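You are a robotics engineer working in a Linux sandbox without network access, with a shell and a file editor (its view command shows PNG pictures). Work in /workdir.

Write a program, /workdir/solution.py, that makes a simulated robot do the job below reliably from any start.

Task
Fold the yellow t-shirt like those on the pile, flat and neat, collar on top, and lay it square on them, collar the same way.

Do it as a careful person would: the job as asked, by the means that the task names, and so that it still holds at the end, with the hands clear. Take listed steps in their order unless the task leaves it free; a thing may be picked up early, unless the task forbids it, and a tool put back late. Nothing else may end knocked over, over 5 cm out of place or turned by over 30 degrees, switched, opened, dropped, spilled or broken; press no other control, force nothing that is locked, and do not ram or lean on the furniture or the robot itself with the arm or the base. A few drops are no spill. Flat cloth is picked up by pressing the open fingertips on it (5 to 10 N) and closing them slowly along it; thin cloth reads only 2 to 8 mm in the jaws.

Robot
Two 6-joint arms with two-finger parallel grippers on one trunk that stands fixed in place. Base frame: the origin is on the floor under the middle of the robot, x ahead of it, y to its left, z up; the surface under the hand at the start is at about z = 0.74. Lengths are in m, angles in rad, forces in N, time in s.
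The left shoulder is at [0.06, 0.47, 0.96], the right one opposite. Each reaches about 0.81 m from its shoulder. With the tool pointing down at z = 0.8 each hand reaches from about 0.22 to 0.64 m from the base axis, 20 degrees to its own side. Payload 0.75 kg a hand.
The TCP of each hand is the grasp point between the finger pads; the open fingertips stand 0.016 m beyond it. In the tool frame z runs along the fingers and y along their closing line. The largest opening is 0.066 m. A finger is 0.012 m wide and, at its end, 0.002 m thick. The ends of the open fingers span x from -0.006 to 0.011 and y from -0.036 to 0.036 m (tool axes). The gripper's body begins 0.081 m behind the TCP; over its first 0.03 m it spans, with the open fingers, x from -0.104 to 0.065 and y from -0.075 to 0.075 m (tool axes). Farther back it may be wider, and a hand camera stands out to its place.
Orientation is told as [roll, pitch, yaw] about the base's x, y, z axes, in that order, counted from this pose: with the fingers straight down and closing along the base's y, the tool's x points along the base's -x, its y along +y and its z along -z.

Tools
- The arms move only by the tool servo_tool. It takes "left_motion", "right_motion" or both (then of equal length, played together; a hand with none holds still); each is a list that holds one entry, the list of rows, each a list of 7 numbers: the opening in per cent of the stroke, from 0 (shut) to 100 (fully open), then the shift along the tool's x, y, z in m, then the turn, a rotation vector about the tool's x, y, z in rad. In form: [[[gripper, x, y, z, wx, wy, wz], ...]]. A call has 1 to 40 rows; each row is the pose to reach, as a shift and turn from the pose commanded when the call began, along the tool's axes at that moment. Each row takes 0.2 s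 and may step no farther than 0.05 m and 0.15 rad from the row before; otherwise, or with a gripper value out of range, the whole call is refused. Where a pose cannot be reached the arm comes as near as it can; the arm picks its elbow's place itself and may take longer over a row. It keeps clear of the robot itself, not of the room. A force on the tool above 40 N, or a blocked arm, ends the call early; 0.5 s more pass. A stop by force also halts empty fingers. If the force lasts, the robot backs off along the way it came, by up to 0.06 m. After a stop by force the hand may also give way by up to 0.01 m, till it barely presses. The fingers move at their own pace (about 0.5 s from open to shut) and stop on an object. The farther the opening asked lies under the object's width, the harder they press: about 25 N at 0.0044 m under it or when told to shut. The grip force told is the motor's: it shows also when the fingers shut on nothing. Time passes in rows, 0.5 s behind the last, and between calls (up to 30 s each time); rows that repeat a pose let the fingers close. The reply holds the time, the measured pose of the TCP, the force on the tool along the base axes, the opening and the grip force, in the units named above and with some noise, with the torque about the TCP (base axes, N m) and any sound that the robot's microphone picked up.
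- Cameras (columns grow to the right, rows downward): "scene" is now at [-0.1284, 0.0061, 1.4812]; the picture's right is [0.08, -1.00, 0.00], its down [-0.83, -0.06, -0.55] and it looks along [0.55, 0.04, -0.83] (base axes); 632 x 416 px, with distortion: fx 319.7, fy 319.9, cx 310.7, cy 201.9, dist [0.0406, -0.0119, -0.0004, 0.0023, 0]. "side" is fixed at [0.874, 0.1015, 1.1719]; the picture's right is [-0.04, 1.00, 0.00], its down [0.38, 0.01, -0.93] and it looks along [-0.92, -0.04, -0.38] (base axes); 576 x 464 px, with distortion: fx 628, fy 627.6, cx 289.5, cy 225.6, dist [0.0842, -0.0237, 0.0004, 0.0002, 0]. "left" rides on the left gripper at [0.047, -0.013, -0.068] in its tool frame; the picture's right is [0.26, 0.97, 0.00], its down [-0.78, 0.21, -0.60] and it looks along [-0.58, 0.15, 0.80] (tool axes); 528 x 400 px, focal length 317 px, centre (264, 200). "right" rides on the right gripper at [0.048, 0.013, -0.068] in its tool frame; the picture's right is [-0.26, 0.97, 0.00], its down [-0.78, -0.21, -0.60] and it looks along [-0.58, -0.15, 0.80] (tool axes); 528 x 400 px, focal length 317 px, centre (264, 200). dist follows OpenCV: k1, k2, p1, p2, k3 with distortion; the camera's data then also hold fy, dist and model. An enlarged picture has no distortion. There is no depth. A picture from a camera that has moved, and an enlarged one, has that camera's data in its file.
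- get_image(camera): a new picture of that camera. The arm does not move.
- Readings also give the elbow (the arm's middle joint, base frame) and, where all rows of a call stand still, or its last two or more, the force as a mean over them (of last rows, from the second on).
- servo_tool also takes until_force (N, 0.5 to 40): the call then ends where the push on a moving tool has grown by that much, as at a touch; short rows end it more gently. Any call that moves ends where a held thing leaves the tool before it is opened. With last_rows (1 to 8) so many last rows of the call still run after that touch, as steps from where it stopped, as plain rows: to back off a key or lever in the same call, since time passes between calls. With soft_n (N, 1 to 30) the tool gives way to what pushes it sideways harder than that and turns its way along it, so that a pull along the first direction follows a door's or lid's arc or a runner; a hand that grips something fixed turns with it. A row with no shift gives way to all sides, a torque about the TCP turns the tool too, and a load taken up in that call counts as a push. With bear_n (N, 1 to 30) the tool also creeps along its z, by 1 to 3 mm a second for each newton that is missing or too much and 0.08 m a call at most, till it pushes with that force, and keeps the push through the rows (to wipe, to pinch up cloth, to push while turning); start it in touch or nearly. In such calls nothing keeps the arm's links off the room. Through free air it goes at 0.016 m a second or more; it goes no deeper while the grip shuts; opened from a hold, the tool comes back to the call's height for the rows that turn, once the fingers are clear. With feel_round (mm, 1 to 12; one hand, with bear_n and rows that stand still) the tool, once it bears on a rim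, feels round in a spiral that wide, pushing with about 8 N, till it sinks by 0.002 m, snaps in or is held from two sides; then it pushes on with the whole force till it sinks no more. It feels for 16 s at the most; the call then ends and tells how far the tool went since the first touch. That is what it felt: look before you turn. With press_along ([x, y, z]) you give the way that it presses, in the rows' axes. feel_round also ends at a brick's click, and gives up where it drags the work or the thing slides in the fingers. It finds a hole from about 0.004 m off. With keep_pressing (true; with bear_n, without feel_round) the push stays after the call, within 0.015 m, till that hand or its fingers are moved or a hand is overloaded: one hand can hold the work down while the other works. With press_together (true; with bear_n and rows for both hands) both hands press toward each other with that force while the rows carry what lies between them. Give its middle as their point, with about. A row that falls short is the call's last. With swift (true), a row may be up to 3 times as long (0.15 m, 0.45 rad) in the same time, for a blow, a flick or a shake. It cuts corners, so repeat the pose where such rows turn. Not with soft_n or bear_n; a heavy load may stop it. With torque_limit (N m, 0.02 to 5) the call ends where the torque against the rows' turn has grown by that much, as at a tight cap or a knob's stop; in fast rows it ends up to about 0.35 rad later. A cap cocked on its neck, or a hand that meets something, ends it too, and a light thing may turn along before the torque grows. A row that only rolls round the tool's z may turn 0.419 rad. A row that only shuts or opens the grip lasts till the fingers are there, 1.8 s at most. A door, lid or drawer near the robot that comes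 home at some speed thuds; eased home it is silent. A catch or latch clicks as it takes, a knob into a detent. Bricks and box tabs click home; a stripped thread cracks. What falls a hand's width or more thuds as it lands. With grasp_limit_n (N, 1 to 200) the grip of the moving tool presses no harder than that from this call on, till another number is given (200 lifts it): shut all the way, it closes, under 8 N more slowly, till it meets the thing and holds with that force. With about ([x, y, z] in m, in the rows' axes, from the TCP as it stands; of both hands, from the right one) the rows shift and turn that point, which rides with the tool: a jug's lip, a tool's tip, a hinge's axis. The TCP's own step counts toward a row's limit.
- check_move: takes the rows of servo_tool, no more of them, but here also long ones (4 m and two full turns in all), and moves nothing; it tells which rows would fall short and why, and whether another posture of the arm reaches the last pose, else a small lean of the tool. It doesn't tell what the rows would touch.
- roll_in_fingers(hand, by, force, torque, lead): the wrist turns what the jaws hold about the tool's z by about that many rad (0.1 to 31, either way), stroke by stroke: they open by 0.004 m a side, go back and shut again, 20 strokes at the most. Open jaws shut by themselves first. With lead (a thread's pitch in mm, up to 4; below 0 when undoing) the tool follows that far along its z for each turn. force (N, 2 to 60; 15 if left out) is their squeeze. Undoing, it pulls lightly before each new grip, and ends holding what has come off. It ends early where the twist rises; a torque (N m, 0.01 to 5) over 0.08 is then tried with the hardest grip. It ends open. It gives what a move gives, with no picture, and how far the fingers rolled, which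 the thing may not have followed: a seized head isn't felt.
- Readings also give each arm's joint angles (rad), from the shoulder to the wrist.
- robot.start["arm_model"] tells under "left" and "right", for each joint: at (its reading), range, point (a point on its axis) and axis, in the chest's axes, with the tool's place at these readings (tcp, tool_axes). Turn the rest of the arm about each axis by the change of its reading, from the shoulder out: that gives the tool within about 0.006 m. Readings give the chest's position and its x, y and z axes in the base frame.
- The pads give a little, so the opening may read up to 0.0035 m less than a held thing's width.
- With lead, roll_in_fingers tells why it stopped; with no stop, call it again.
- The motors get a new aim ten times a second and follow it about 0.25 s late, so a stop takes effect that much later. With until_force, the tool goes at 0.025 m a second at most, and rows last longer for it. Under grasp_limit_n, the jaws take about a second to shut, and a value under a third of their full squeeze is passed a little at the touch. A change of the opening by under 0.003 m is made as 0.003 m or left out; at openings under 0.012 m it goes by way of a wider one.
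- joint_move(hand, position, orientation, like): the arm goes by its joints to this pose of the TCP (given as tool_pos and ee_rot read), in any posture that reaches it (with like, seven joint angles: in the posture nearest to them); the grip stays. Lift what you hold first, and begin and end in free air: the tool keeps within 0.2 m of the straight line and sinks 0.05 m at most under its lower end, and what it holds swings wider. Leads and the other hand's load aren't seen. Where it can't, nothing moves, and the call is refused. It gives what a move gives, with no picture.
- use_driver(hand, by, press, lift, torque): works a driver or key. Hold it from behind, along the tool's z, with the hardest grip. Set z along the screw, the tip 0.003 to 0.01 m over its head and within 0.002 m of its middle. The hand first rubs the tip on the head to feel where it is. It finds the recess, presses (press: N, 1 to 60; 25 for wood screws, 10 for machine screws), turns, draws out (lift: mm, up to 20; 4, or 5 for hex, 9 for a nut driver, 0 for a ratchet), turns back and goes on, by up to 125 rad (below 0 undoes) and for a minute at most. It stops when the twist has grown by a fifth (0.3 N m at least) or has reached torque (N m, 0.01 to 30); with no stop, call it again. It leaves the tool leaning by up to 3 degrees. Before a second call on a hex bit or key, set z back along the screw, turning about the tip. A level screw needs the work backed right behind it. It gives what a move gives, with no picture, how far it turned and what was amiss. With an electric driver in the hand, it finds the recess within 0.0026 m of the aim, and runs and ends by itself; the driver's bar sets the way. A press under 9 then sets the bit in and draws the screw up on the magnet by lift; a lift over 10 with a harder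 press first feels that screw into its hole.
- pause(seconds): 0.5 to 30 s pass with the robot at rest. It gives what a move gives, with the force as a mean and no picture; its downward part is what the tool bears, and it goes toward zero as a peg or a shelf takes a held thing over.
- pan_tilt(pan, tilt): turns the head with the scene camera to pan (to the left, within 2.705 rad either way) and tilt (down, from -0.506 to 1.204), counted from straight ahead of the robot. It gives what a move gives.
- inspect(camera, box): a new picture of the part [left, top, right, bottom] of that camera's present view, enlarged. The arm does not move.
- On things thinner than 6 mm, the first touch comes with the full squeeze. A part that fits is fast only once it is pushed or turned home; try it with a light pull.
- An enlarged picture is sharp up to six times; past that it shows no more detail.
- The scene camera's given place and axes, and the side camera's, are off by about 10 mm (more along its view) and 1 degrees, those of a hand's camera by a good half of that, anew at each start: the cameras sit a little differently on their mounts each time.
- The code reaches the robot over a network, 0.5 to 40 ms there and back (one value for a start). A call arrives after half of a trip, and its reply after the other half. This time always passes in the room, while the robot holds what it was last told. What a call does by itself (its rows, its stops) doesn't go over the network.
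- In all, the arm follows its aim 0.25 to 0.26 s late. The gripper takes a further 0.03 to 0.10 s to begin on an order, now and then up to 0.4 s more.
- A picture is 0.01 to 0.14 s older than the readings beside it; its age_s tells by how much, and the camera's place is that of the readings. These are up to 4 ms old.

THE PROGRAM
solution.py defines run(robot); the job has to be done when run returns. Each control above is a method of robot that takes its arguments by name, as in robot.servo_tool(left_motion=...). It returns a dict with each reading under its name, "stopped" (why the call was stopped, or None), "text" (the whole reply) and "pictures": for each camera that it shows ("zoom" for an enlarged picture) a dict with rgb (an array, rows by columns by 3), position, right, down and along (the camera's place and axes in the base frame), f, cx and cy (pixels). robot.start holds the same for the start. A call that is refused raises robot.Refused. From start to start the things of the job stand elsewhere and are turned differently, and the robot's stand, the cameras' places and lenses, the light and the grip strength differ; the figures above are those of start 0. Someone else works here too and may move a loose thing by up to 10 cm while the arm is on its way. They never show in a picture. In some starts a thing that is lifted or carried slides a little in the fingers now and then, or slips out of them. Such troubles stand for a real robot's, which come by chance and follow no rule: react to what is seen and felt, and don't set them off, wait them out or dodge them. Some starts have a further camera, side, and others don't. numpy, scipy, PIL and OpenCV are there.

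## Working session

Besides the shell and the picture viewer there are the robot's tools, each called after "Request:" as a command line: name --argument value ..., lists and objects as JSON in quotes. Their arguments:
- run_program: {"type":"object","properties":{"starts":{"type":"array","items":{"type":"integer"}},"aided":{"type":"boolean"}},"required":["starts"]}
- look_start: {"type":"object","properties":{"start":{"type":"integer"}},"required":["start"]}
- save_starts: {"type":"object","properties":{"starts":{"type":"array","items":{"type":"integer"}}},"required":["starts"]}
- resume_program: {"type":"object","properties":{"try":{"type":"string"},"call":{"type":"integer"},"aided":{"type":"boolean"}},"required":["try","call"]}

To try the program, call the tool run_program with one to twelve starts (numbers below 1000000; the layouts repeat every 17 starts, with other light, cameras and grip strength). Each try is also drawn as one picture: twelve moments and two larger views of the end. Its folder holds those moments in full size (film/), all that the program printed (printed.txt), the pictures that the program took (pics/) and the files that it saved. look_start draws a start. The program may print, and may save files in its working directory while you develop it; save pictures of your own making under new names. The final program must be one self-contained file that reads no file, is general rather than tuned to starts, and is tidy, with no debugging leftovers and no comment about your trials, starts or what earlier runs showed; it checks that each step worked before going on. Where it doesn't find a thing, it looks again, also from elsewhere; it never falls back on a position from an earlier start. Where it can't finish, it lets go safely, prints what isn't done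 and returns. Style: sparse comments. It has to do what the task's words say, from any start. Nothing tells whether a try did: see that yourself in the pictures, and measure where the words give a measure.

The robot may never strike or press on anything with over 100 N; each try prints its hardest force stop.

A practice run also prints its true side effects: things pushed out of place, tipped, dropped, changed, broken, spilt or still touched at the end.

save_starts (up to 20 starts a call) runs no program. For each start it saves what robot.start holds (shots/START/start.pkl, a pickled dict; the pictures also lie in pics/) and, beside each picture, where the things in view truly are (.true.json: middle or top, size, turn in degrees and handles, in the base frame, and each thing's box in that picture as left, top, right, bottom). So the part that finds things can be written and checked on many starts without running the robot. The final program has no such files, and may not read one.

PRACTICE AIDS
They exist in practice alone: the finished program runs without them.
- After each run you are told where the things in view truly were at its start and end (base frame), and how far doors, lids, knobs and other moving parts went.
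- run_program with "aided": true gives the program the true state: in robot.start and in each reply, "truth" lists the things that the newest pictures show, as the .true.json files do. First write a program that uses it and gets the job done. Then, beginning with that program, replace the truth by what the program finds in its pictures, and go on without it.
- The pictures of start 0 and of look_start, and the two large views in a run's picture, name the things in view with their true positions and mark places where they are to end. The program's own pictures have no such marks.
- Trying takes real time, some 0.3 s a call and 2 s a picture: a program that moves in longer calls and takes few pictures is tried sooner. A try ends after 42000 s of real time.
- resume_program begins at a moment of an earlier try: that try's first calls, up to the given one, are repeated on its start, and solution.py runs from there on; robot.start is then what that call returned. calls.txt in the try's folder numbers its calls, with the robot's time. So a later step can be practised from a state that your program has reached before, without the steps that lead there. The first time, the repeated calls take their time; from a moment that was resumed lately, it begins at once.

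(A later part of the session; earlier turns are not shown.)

View /workdir/dev/s.png

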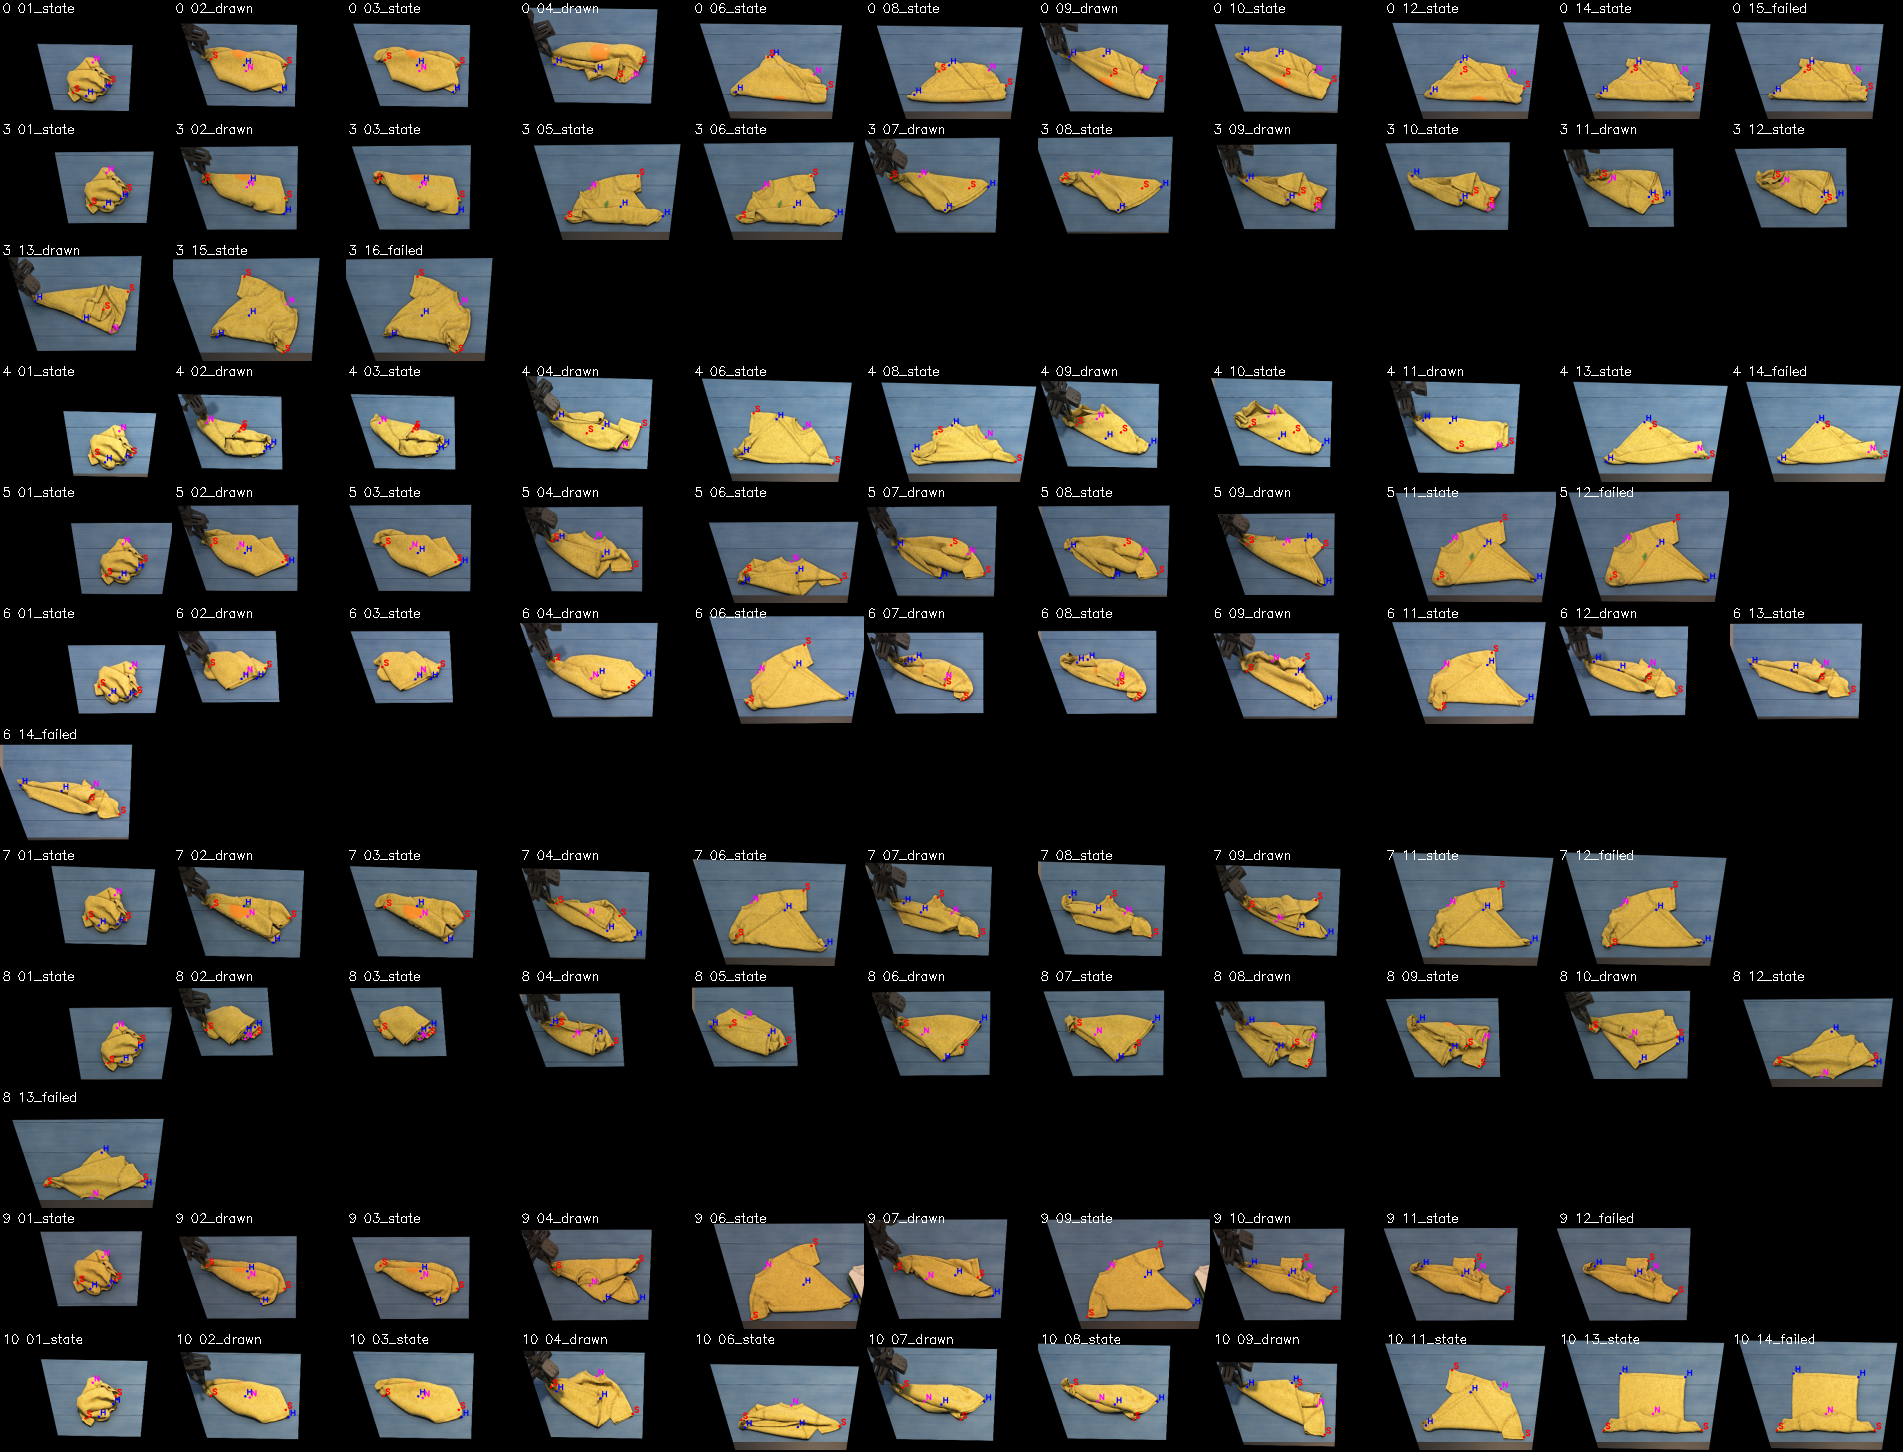

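```bash
cd /workdir/dev; wc -l *.py; cat mk.sh; cat core.py e1.py
```

```text
  142 act.py
   96 act_old.py
   27 big.py
   48 cal_test.py
  187 core.py
   32 dry.py
   44 e1.py
   43 fake.py
   13 ik.py
  259 job.py
   14 mont.py
   15 mt.py
   10 piles.py
    5 pr.py
    9 pt.py
  205 see.py
   26 seq.py
  109 shape.py
    9 sheet.py
   17 tm.py
   10 tt.py
   25 util.py
   82 x.py
   82 x_old.py
 1509 total
#!/bin/bash
# usage: mk.sh file...   (concatenated into solution.py)
cd /workdir/dev; cat "$@" > ../solution.py; python3 -m py_compile ../solution.py && echo built
import numpy as np, cv2, time, json
from scipy.optimize import least_squares
from scipy.spatial import cKDTree
from scipy.spatial.transform import Rotation as Rot

HANDS = ('left', 'right')
SIDE = {'left': 1.0, 'right': -1.0}
DOWN = np.diag([-1.0, 1.0, -1.0])
TABLE = 0.74
A = lambda *v: np.array(v, float)


def unit(v):
    v = np.asarray(v, float)
    return v / (np.linalg.norm(v) + 1e-12)


def heading(v):
    return np.arctan2(v[1], v[0])


def way(angle):
    return A(np.cos(angle), np.sin(angle))


def wrap(angle):
    return (angle + np.pi) % (2 * np.pi) - np.pi


def turn(v):
    return Rot.from_rotvec(v).as_matrix()


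def tool(yaw=0.0, lean=(0.0, 0.0)):
    """Fingers down, turned by yaw, then their tips leaned toward the level vector lean (rad)."""
    return turn([lean[1], -lean[0], 0]) @ turn([0, 0, yaw]) @ DOWN


def project(cam, pts):
    q = np.asarray(pts, float) - cam['position']
    z = q @ cam['along']
    x, y = q @ cam['right'] / z, q @ cam['down'] / z
    if cam.get('dist') is not None:
        k1, k2, p1, p2, k3 = cam['dist']
        r = np.minimum(x * x + y * y, 2.5)
        g = 1 + r * (k1 + r * (k2 + r * k3))
        x, y = x * g + 2 * p1 * x * y + p2 * (r + 2 * x * x), y * g + p1 * (r + 2 * y * y) + 2 * p2 * x * y
    return np.stack([cam['f'] * x + cam['cx'], cam.get('fy', cam['f']) * y + cam['cy']], -1)


def rays(cam, px):
    px = np.asarray(px, float)
    K = np.array([[cam['f'], 0, cam['cx']], [0, cam.get('fy', cam['f']), cam['cy']], [0, 0, 1]])
    d = cam.get('dist')
    n = cv2.undistortPoints(px.reshape(-1, 1, 2), K, None if d is None else np.asarray(d, float)).reshape(px.shape)
    return n[..., :1] * cam['right'] + n[..., 1:] * cam['down'] + cam['along']


def on_plane(cam, px, z):
    d = rays(cam, px)
    return cam['position'] + d * ((z - cam['position'][2]) / d[..., 2:])


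def slack(h, p, R):
    """How far (m) the wrist stays inside the arm's reach at this tool pose."""
    w = p - 0.2 * R[:, 2] - A(0.06, 0.47 * SIDE[h], 0.96)
    droop = max(0.0, 0.16 - np.arctan2(w[2], np.hypot(w[0], w[1])))
    return min(0.588, 0.6 * np.cos(droop)) - np.linalg.norm(w)


def outward(h, p):
    return unit(p[:2] - A(0.06, 0.47 * SIDE[h]))


def in_reach(h, p, R):
    """R, leaned away from the shoulder by as little as brings p into reach."""
    if slack(h, p, R) >= 0:
        return R
    out = unit(p - A(0.06, 0.47 * SIDE[h], 0.96))
    axis = unit(np.cross(R[:, 2], out))
    lo, hi = 0.0, np.arccos(np.clip(R[:, 2] @ out, -1, 1))
    for _ in range(12):
        mid = (lo + hi) / 2
        lo, hi = (lo, mid) if slack(h, p, turn(axis * mid) @ R) >= 0 else (mid, hi)
    return turn(axis * hi) @ R


BODY = np.array([[0.075, 0.03, -0.055], [0.075, -0.03, -0.055], [-0.104, 0.03, -0.081], [-0.104, -0.03, -0.081],
                 [0.02, 0.075, -0.081], [0.02, -0.075, -0.081], [-0.04, 0.075, -0.081], [-0.04, -0.075, -0.081],
                 [0, 0.04, 0.016], [0, -0.04, 0.016]])


def platform_gap(p, R):
    q = p + BODY @ R.T
    return np.maximum(q[:, 0] - 0.185, q[:, 2] - 0.845).min()


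def pinch_pose(h, xy, yaw, z=TABLE, least_lean=0.0):
    """TCP pose with both fingertips level on xy, turned as nearly to yaw as the reach allows, and its margin."""
    home = heading(outward(h, xy))
    yaw = home + (yaw - home + np.pi / 2) % np.pi - np.pi / 2
    best = None
    for dy in sorted(np.arange(-2.4, 2.41, 0.08), key=abs):
        y = yaw + dy
        if abs(y - home) > 1.9 or (best and best[0] < abs(dy)):
            continue
        for lean in np.arange(least_lean, 0.76, 0.05) if least_lean else sorted(np.arange(-0.45, 0.76, 0.05), key=abs):
            R = tool(y, lean * way(y))
            p = A(xy[0], xy[1], z) - 0.016 * R[:, 2]
            s = min(slack(h, p, R), slack(h, p + A(0, 0, 0.05), R), platform_gap(p, R))
            cost = abs(dy) + abs(lean) * 0.8 + 100 * max(0, -s)
            if best is None or cost < best[0]:
                best = (cost, p, R, s)
            if s >= 0:
                break
    return best[1:]


def pinch_yaw(h, xy, yaw):
    R = pinch_pose(h, xy, yaw)[1]
    return heading([R[1, 1], -R[0, 1]])


class Arms:
    def __init__(self, robot):
        self.robot = robot
        self.r = robot.start
        self.cmd = {h: self.pose(h) for h in HANDS}
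        self.grip = {h: 100.0 if self.r[h + '_width'] > 0.012 else 0.0 for h in HANDS}

    def pose(self, h):
        return np.array(self.r[h + '_tool_pos']), Rot.from_euler('xyz', self.r[h + '_ee_rot']).as_matrix() @ DOWN

    def pos(self, h):
        return np.array(self.r[h + '_tool_pos'])

    def play(self, paths, **kw):
        """paths: hand -> equally long lists of (position, rotation, opening)."""
        while all(paths.values()):
            rows = {h: np.array([[g, *self.cmd[h][1].T @ (p - self.cmd[h][0]), *Rot.from_matrix(self.cmd[h][1].T @ R).as_rotvec()]
                                 for p, R, g in path[:40]]) for h, path in paths.items()}
            n = min(np.r_[np.linalg.norm(r[:, 4:], axis=1) > 2.6, True].argmax() for r in rows.values())
            self.r = self.robot.servo_tool(**{h + '_motion': [r[:n].tolist()] for h, r in rows.items()}, **kw)
            for h, path in paths.items():
                self.cmd[h], self.grip[h] = path[n - 1][:2], path[n - 1][2]
            paths = {h: path[n:] for h, path in paths.items()}
            if self.r['stopped']:
                for h in paths:
                    self.cmd[h] = self.pose(h)
                return False
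        return True

    def go(self, legs, step=0.047, **kw):
        """legs: list of {hand: (position, rotation, opening)}; None keeps a value. A leg may hold 'step' or 'rows'."""
        if isinstance(legs, dict):
            legs = [legs]
        hands = [h for h in HANDS if any(h in leg for leg in legs)]
        now = {h: (*self.cmd[h], self.grip[h]) for h in hands}
        paths = {h: [] for h in hands}
        spin = 0.42 if kw.get('swift') else 0.14
        for leg in legs:
            to = {h: tuple(n if v is None else v for v, n in zip((*leg.get(h, ()), None, None, None), now[h])) for h in hands}
            w = {h: Rot.from_matrix(now[h][1].T @ to[h][1]).as_rotvec() for h in hands}

            def at(h, t):
                p = now[h][0] + t * (to[h][0] - now[h][0])
                return p, in_reach(h, p, now[h][1] @ turn(t * w[h])), now[h][2] + t * (to[h][2] - now[h][2])

            ts = np.linspace(0, 1, 25)
            cost = np.full(24, leg.get('rows', 1) / 24.0)
            for h in hands:
                fine = [at(h, t) for t in ts]
                fine[0] = now[h]
                ang = Rot.from_matrix([u[1].T @ v[1] for u, v in zip(fine, fine[1:])]).magnitude()
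                cost = np.maximum(cost, np.maximum(ang / spin, np.linalg.norm(to[h][0] - now[h][0]) / 24 / leg.get('step', step)))
            total = np.r_[0, np.cumsum(cost)]
            n = int(np.ceil(total[-1] - 1e-6))
            for h in hands:
                for t in np.interp(np.arange(1, n + 1) / n * total[-1], total, ts):
                    p, R, g = at(h, t)
                    last = paths[h][-1][1] if paths[h] else self.cmd[h][1]
                    v = Rot.from_matrix(last.T @ R).as_rotvec()
                    if np.linalg.norm(v) > spin * 1.05:
                        R = last @ turn(unit(v) * spin * 1.05)
                    paths[h].append((p, R, g))
            now = {h: paths[h][-1] for h in hands}
        return self.play(paths, **kw)


CENTRES={0: [0.356, 0.144], 1: [0.31, 0.058], 2: [0.432, 0.026], 3: [0.407, 0.064], 4: [0.335, 0.037], 5: [0.369, -0.013], 6: [0.37, 0.004], 7: [0.435, 0.064], 8: [0.367, -0.008], 9: [0.437, 0.112], 10: [0.408, 0.106], 11: [0.479, 0.067], 12: [0.42, 0.076], 13: [0.43, 0.149], 14: [0.363, 0.149], 15: [0.389, 0.153], 16: [0.478, 0.121]}
def layout(robot):
    c=shirt(robot.start)['centre']
    return min(CENTRES,key=lambda s:np.hypot(CENTRES[s][0]-c[0],CENTRES[s][1]-c[1]))
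def shirt(r):
    return next((t for t in r.get('truth',[]) if 'own_corners' in t),None)
def st(a,tag='',hands=HANDS):
    r=a.r; print('%s t=%.1f real=%.0f'%(tag,r['t'],time.time()-T0),r['stopped'] or '',[l for l in r['text'].split('\n') if l.split(':')[0] not in r or 'sound' in l] or '')
    for h in hands: print('    ',h[0],r[h+'_tool_pos'],'err',((a.pos(h)-a.cmd[h][0])*1000).round().astype(int),'rerr %.2f'%Rot.from_matrix(a.pose(h)[1].T@a.cmd[h][1]).magnitude(),'F',r[h+'_force'],'w',r[h+'_width'],r[h+'_finger_force'])
def tr(r):
    t=shirt(r)
    if t: print('     truth',t['own_corners'],'neck',t['neck'],'open',t['lies_open'],'top',t['top_z'])
    return t
def snap(robot,*cams):
    for c in cams: r=robot.get_image(camera=c) if isinstance(c,str) else robot.inspect(camera='scene',box=c)
    return tr(r)
T0=time.time()
import pickle,sys,builtins
LOG=open('log.txt','w',buffering=1)
def log(*a): builtins.print(*a,file=LOG)
_st,_tr=st,tr
def _redir(f):
    def g(*a,**k):
        so=sys.stdout; sys.stdout=LOG
        try: return f(*a,**k)
        finally: sys.stdout=so
    return g
st,tr=_redir(_st),_redir(_tr)
N=[0]
def shot(job,tag):
    N[0]+=1; r=job.robot.inspect(camera='scene',box=[150,40,560,330]); tr(r)
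    cv2.imwrite('v%02d_%s.jpg'%(N[0],tag),r['pictures']['zoom']['rgb'][:,:,::-1])
    if 'side' in job.robot.start.get('pictures',{}):
        cv2.imwrite('w%02d_%s.jpg'%(N[0],tag),job.robot.get_image(camera='side')['pictures']['side']['rgb'][:,:,::-1])
    log('v%02d_%s'%(N[0],tag))
def keep(job,view,tag,marks=()):
    N[0]+=1; name='v%02d_%s'%(N[0],tag)
    T=tr(job.robot.check_move(left_motion=[[[50,0,0,0,0,0,0]]]))
    cv2.imwrite(name+'_raw.png',view.im[:,:,::-1].astype(np.uint8))
    json.dump({'truth':T,'marks':[list(map(float,m)) for m in marks],'fix':job.eyes.fix.tolist()},open(name+'.json','w'))
    log(name,'area %.4f'%view.area)
    return T
```

```bash
cd /workdir/dev; cat see.py shape.py
```

```text
RES, X_TOP, Y_LEFT, ROWS, COLS = 0.002, 0.95, 0.75, 400, 760


def to_xy(px):
    px = np.asarray(px, float)
    return np.stack([X_TOP - px[..., 1] * RES, Y_LEFT - px[..., 0] * RES], -1)


def to_px(xy):
    xy = np.asarray(xy, float)
    return np.stack([(Y_LEFT - xy[..., 1]) / RES, (X_TOP - xy[..., 0]) / RES], -1)


def lift(xy, z):
    xy = np.asarray(xy, float)
    return np.concatenate([xy[..., :2], np.full(xy.shape[:-1] + (1,), float(z))], -1)


GRID = to_xy(np.stack(np.meshgrid(np.arange(COLS), np.arange(ROWS)), -1))


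def disc(r):
    return cv2.getStructuringElement(cv2.MORPH_ELLIPSE, (2 * r + 1, 2 * r + 1))


def opened(mask, r):
    return cv2.morphologyEx(mask.astype(np.uint8), cv2.MORPH_OPEN, disc(r)) > 0


def near_to(mask, r):
    return cv2.dilate(mask.astype(np.uint8), disc(r)) > 0


def top_view(cam, z):
    uv = project(cam, lift(GRID, z)).astype(np.float32)
    return cv2.remap(cam['rgb'], uv[..., 0], uv[..., 1], cv2.INTER_LINEAR).astype(np.float32)


def colours(im):
    """Masks of what is warm-coloured, yellow and green in a picture, and its ratio of green to red."""
    r, g, b = np.moveaxis(cv2.GaussianBlur(im, (0, 0), 0.8) + 1, -1, 0)
    chroma = 3 * ((r + g) / 2 - b) / (r + g + b)
    lit = r + g + b > 70
    warm = lit & (chroma > 0.33)
    return warm, warm & (chroma > 0.5) & (g > 0.68 * r) & (g < 0.98 * r), warm & (g > 1.03 * r), g / r


def biggest(mask, weight=None):
    n, lab = cv2.connectedComponents(mask.astype(np.uint8))
    score = np.bincount(lab.ravel(), (mask if weight is None else weight & mask).ravel(), n)
    return (lab == score.argmax()) & mask


def filled(mask, most=1500):
    n, lab, stats, _ = cv2.connectedComponentsWithStats((~mask).astype(np.uint8), connectivity=4)
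    return mask | (stats[:, 4] < most)[lab]


def hull(mask):
    return cv2.fillConvexPoly(np.zeros(mask.shape, np.uint8), cv2.convexHull(cv2.findNonZero(mask.astype(np.uint8))), 1) > 0


def outline(mask):
    return to_xy(max(cv2.findContours(mask.astype(np.uint8), cv2.RETR_EXTERNAL, cv2.CHAIN_APPROX_NONE)[0], key=len)[:, 0])


def sample(img, xy):
    q = np.round(to_px(xy)).astype(int)
    return img[np.clip(q[..., 1], 0, ROWS - 1), np.clip(q[..., 0], 0, COLS - 1)]


def fingertip(cam, p, R):
    """Pixel of the shut fingers' tip, seen against a lighter ground."""
    v = cv2.GaussianBlur(cam['rgb'].astype(np.float32), (0, 0), 1.0).max(2)
    dark = cv2.morphologyEx((v < 0.62 * np.percentile(v, 60)).astype(np.uint8), cv2.MORPH_OPEN, disc(2))
    lab = cv2.connectedComponents(dark)[1]
    u, w = project(cam, p - 0.09 * R[:, 2]).astype(int)
    near = lab[max(w - 30, 0):max(w + 30, 1), max(u - 60, 0):max(u + 60, 1)]
    if not near.any():
        return None
    q = np.argwhere(lab == np.bincount(near[near > 0]).argmax())[:, ::-1].astype(float)
    s = q @ unit(project(cam, p) - project(cam, p - 0.05 * R[:, 2]))
    return q[s > s.max() - 2].mean(0)


class View:
    """The table seen from above, with the yellow shirt picked out."""

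    def __init__(self, im, table):
        self.im = im
        warm, self.yellow, self.green, hue = colours(im)
        near = cv2.morphologyEx((self.yellow & table).astype(np.uint8), cv2.MORPH_OPEN, disc(2))
        near = cv2.morphologyEx(near, cv2.MORPH_CLOSE, disc(30)) | cv2.dilate(near, disc(3))
        cloth = warm & table & ((near > 0) | ~self.green)
        self.mask = filled(biggest(cv2.morphologyEx(cloth.astype(np.uint8), cv2.MORPH_OPEN, disc(1)) > 0, self.yellow))
        self.area = self.mask.sum() * RES ** 2
        if self.area > 0.004:
            self.print = opened(self.mask & (hue < np.median(hue[self.mask]) - 0.12), 3)
            self.points = GRID[self.mask]
            self.centre = self.points.mean(0)
            self.edge = outline(self.mask)
            slope = sample(np.dstack(np.gradient(cv2.GaussianBlur(self.mask.astype(np.float32), (0, 0), 3))), self.edge)
            self.normal = slope / (np.linalg.norm(slope, axis=1, keepdims=True) + 1e-9)
            self.depth = cv2.distanceTransform(self.mask.astype(np.uint8), cv2.DIST_L2, 5) * RES

    def hold_near(self, xy, inset=0.014):
        """The nearest point that lies at least inset inside the outline."""
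        inner = GRID[self.depth >= min(inset, self.depth.max())]
        return inner[np.linalg.norm(inner - xy, axis=1).argmin()]

    def hold_across(self, xy, yaw, half, rim=0.004):
        """The nearest point about which both fingertips, half apart to either side, stand on the cloth."""
        side = half * way(yaw + np.pi / 2)
        room = np.minimum(sample(self.depth, self.points + side), sample(self.depth, self.points - side))
        inner = self.points[(room >= min(rim, room.max())) & (self.depth[self.mask] >= min(0.012, self.depth.max()))]
        return inner[np.linalg.norm(inner - xy, axis=1).argmin()] if len(inner) else self.hold_near(xy)

    def outward(self, xy):
        near = np.linalg.norm(self.points - xy, axis=1)
        return unit(xy - self.points[near < near.min() + 0.05].mean(0))

    def farthest(self, xy):
        return self.edge[np.linalg.norm(self.edge - xy, axis=1).argmax()]

    def nearest(self, xy):
        return self.edge[np.linalg.norm(self.edge - xy, axis=1).argmin()]

    def tips(self):
        """Corners of the outline as (sharpness, point, outward direction), sharpest first."""
        cover = cv2.filter2D(self.mask.astype(np.float32), -1, disc(20) / np.float32(disc(20).sum()))
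        sharp = 0.5 - sample(cover, self.edge)
        out = []
        for i in np.argsort(-sharp):
            p = self.edge[i]
            if sharp[i] < 0.07:
                break
            if all(np.linalg.norm(p - q[1]) > 0.035 for q in out):
                out.append((sharp[i], p, unit(p - self.points[np.linalg.norm(self.points - p, axis=1) < 0.04].mean(0))))
        return out


class Eyes:
    def __init__(self, robot):
        self.robot = robot
        self.fix = np.zeros(10)
        robot.pan_tilt(pan=0.0, tilt=0.87)
        self.wide = robot.get_image(camera='scene')['pictures']['scene']
        self.table = np.ones((ROWS, COLS), bool)

    def fixed(self, cam, fix=None):
        fix = self.fix if fix is None else fix
        return {**cam, 'position': cam['position'] + fix[:3], **{k: turn(fix[3:6]) @ cam[k] for k in ('right', 'down', 'along')}}

    def offset(self, h):
        return self.fix[6:8] if h == 'left' else self.fix[8:10]

    def whole(self):
        self.wide = self.robot.get_image(camera='scene')['pictures']['scene']
        return self.fixed(self.wide)

    def zoom(self, pts, margin=12):
        """Enlarged picture that takes in these points of space."""
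        uv = project(self.fixed(self.wide), pts)
        h, w = self.wide['rgb'].shape[:2]
        lo, hi = np.maximum(uv.min(0) - margin, 0), np.minimum(uv.max(0) + margin, (w, h))
        return self.robot.inspect(camera='scene', box=[int(v) for v in (*lo, *hi)])['pictures']['zoom']

    def find_table(self):
        im = top_view(self.whole(), TABLE)
        ground = np.median(im[(GRID[..., 0] > 0.3) & (GRID[..., 0] < 0.8) & (abs(GRID[..., 1]) < 0.5)], 0)
        like = np.linalg.norm(im / (im.sum(2, keepdims=True) + 1) - ground / ground.sum(), axis=2) < 0.045
        like = biggest(cv2.morphologyEx((like & (im.sum(2) > 0.5 * ground.sum())).astype(np.uint8), cv2.MORPH_OPEN, disc(5)) > 0)
        self.table = near_to(hull(like), 3)
        band = like & (GRID[..., 0] > 0.3) & (GRID[..., 0] < 0.7)
        self.left_edge = float(np.median([GRID[r, band[r], 1].max() for r in np.nonzero(band.any(1))[0]]))

    def calibrate(self, seen):
        """Fits the camera's mounting error and each hand's offset to sightings (hand, picture, tip, pixel)."""
        def misfit(x):
            d = [(on_plane(self.fixed(cam, x), px, tip[2]) - tip)[:2] - (x[6:8] if h == 'left' else x[8:10]) for h, cam, tip, px in seen]
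            return np.r_[np.ravel(d) / 0.002, x[:3] / 0.012, x[3:6] / 0.02, x[6:] / 0.003]
        self.fix = least_squares(misfit, np.zeros(10), loss='soft_l1', x_scale=0.01).x
        return np.linalg.norm(misfit(self.fix)[:-10].reshape(-1, 2), axis=1) * 0.002

    def shirt(self, z=TABLE + 0.006):
        view = View(top_view(self.whole(), z), self.table)
        if view.area > 0.004:
            view = View(top_view(self.fixed(self.zoom(lift(view.edge, z), 16)), z), self.table)
        return view

    def over_table(self, z):
        """Where things of this height are seen against the table."""
        eye = self.fixed(self.wide)['position']
        behind = eye[:2] + (GRID - eye[:2]) * (eye[2] - TABLE) / (eye[2] - z)
        return sample(~near_to(~self.table, 8), behind) & (GRID[..., 0] > 0.205) & (GRID[..., 0] < 0.85)

    def pile(self, z):
        table = self.over_table(z)
        pile = Pile(top_view(self.whole(), z), table, z)
        if pile.found:
            closer = Pile(top_view(self.fixed(self.zoom(lift(pile.corners, z), 16)), z), table, z)
            pile = closer if closer.found else pile
        return pile


# Half the outline of the shirt lying flat: along it from the back of the neck, and across it.
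NECK, COLLAR, SHOULDER, CUFF_TOP, CUFF_LOW, ARMPIT, HEM = HALF = A(
    [0, 0], [0.013, 0.053], [-0.033, 0.137], [-0.104, 0.249], [-0.188, 0.195], [-0.175, 0.16], [-0.415, 0.158])
SHAPE = np.vstack([HALF, HALF[:0:-1] * (1, -1)])


def traced(corners, gap=0.012):
    """Points along a polygon that runs anticlockwise, and their outward normals."""
    points, normals = [], []
    for a, b in zip(corners, np.roll(corners, -1, 0)):
        n = max(1, round(np.linalg.norm(b - a) / gap))
        points += [a + (b - a) * (k + 0.5) / n for k in range(n)]
        normals += [unit(A(b[1] - a[1], a[0] - b[0]))] * n
    return np.array(points), np.array(normals)


RIM, RIM_OUT = traced(SHAPE)
TOP, BOTTOM, WHOLE = RIM[:, 0] > -0.24, RIM[:, 0] < -0.29, np.ones(len(RIM), bool)
SLEEVE = {s: RIM[:, 1] * s > 0.165 for s in (1, -1)}
YOKE = (RIM[:, 0] > -0.04) & (abs(RIM[:, 1]) < 0.11)


def spin(angle):
    return A([np.cos(angle), -np.sin(angle)], [np.sin(angle), np.cos(angle)])


class Frame:
    """A place and direction on the table."""

    def __init__(self, origin, angle):
        self.origin, self.angle = np.asarray(origin, float), float(wrap(angle))

    def __call__(self, local):
        return self.origin + np.asarray(local, float) @ spin(self.angle).T

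    def local(self, xy):
        return (np.asarray(xy, float) - self.origin) @ spin(self.angle)


class Match:
    """The pose in which a part of the flat shirt's outline best fits the outline that is seen."""

    def __init__(self, view, part):
        self.view = view
        self.tree = cKDTree(np.c_[view.edge, 0.02 * view.normal])
        guesses = []
        edge, normal = view.edge[::3], view.normal[::3]
        for angle in np.arange(0, 2 * np.pi, 0.1):
            i, j = np.nonzero(RIM_OUT[part] @ spin(angle).T @ normal.T > 0.93)
            cell = np.floor((edge[j] - (RIM[part] @ spin(angle).T)[i] - view.centre) / 0.008 + 80).astype(int).clip(0, 159)
            votes = cv2.GaussianBlur(np.bincount(cell @ (160, 1), minlength=160 * 160).reshape(160, 160).astype(np.float32), (0, 0), 1)
            guesses.append((votes.max(), Frame(view.centre + (np.array(divmod(votes.argmax(), 160)) - 79.5) * 0.008, angle)))
        guesses.sort(key=lambda g: -g[0])
        self.frame = max((self.refined(f, part) for _, f in guesses[:14]), key=lambda f: self.near(f)[0][part].sum())
        self.fit = self.near(self.frame)[0]
        self.score = self.fit[part].mean()

    def near(self, frame):
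        gap, j = self.tree.query(np.c_[frame(RIM), 0.02 * RIM_OUT @ spin(frame.angle).T])
        return np.exp(-(gap / 0.014) ** 4), self.view.edge[j]

    def refined(self, frame, part):
        for _ in range(8):
            weight, seen = self.near(frame)
            weight = np.sqrt(weight * part)
            miss = ((frame.local(seen) - RIM) * RIM_OUT).sum(1)
            rate = np.c_[RIM_OUT, RIM[:, 0] * RIM_OUT[:, 1] - RIM[:, 1] * RIM_OUT[:, 0]] * weight[:, None]
            move = np.linalg.solve(rate.T @ rate + np.diag([0.3, 0.3, 0.01]), rate.T @ (miss * weight))
            frame = Frame(frame(move[:2]), frame.angle + move[2])
        return frame


class Pile:
    """The top shirt of the pile: its frame points from its middle to its collar."""

    def __init__(self, im, table, z):
        self.z = z
        warm = colours(im)[0]
        red = im[..., 0]
        pale = table & ~warm & (im.min(2) > 0.62 * im.max(2)) & (red > 0.6 * np.percentile(red[table & ~warm], 99.5))
        pale = biggest(opened(pale, 4))
        self.found = pale.sum() * RES ** 2 > 0.012
        if self.found:
            self.mask = hull(biggest(opened(table & ~warm & (red > 0.7 * np.median(red[pale])), 1), pale))
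            self.frame, self.size = rectangle(self.mask)
            mark = self.frame.local(GRID[warm & self.mask])
            self.found = len(mark) > 100 and self.size.min() > 0.14 and self.size.max() < 0.3
        if self.found:
            if mark[:, 0].mean() > 0:
                self.frame = Frame(self.frame.origin, self.frame.angle + np.pi)
            self.corners = self.frame(BOX * self.size)

    def gap(self, xy):
        return np.linalg.norm(np.maximum(abs(self.frame.local(xy)) - self.size / 2, 0), axis=-1)


BOX = A([0.5, 0.5], [-0.5, 0.5], [-0.5, -0.5], [0.5, -0.5])


def rectangle(mask):
    """Frame (along the longer side) and size of the rectangle that an area fills."""
    points = GRID[mask]
    angles = np.arange(-np.pi / 2, np.pi / 2, 0.01)
    spans = np.array([np.diff(np.percentile(points[::3] @ spin(a), (2, 98), axis=0), axis=0)[0] for a in angles])
    angle = angles[np.argmin(spans.prod(1) + (spans[:, 0] < spans[:, 1]))]
    lo, hi = np.percentile(points @ spin(angle), (0.2, 99.8), axis=0)
    return Frame(spin(angle) @ (lo + hi) / 2, angle), hi - lo + 2 * RES
```

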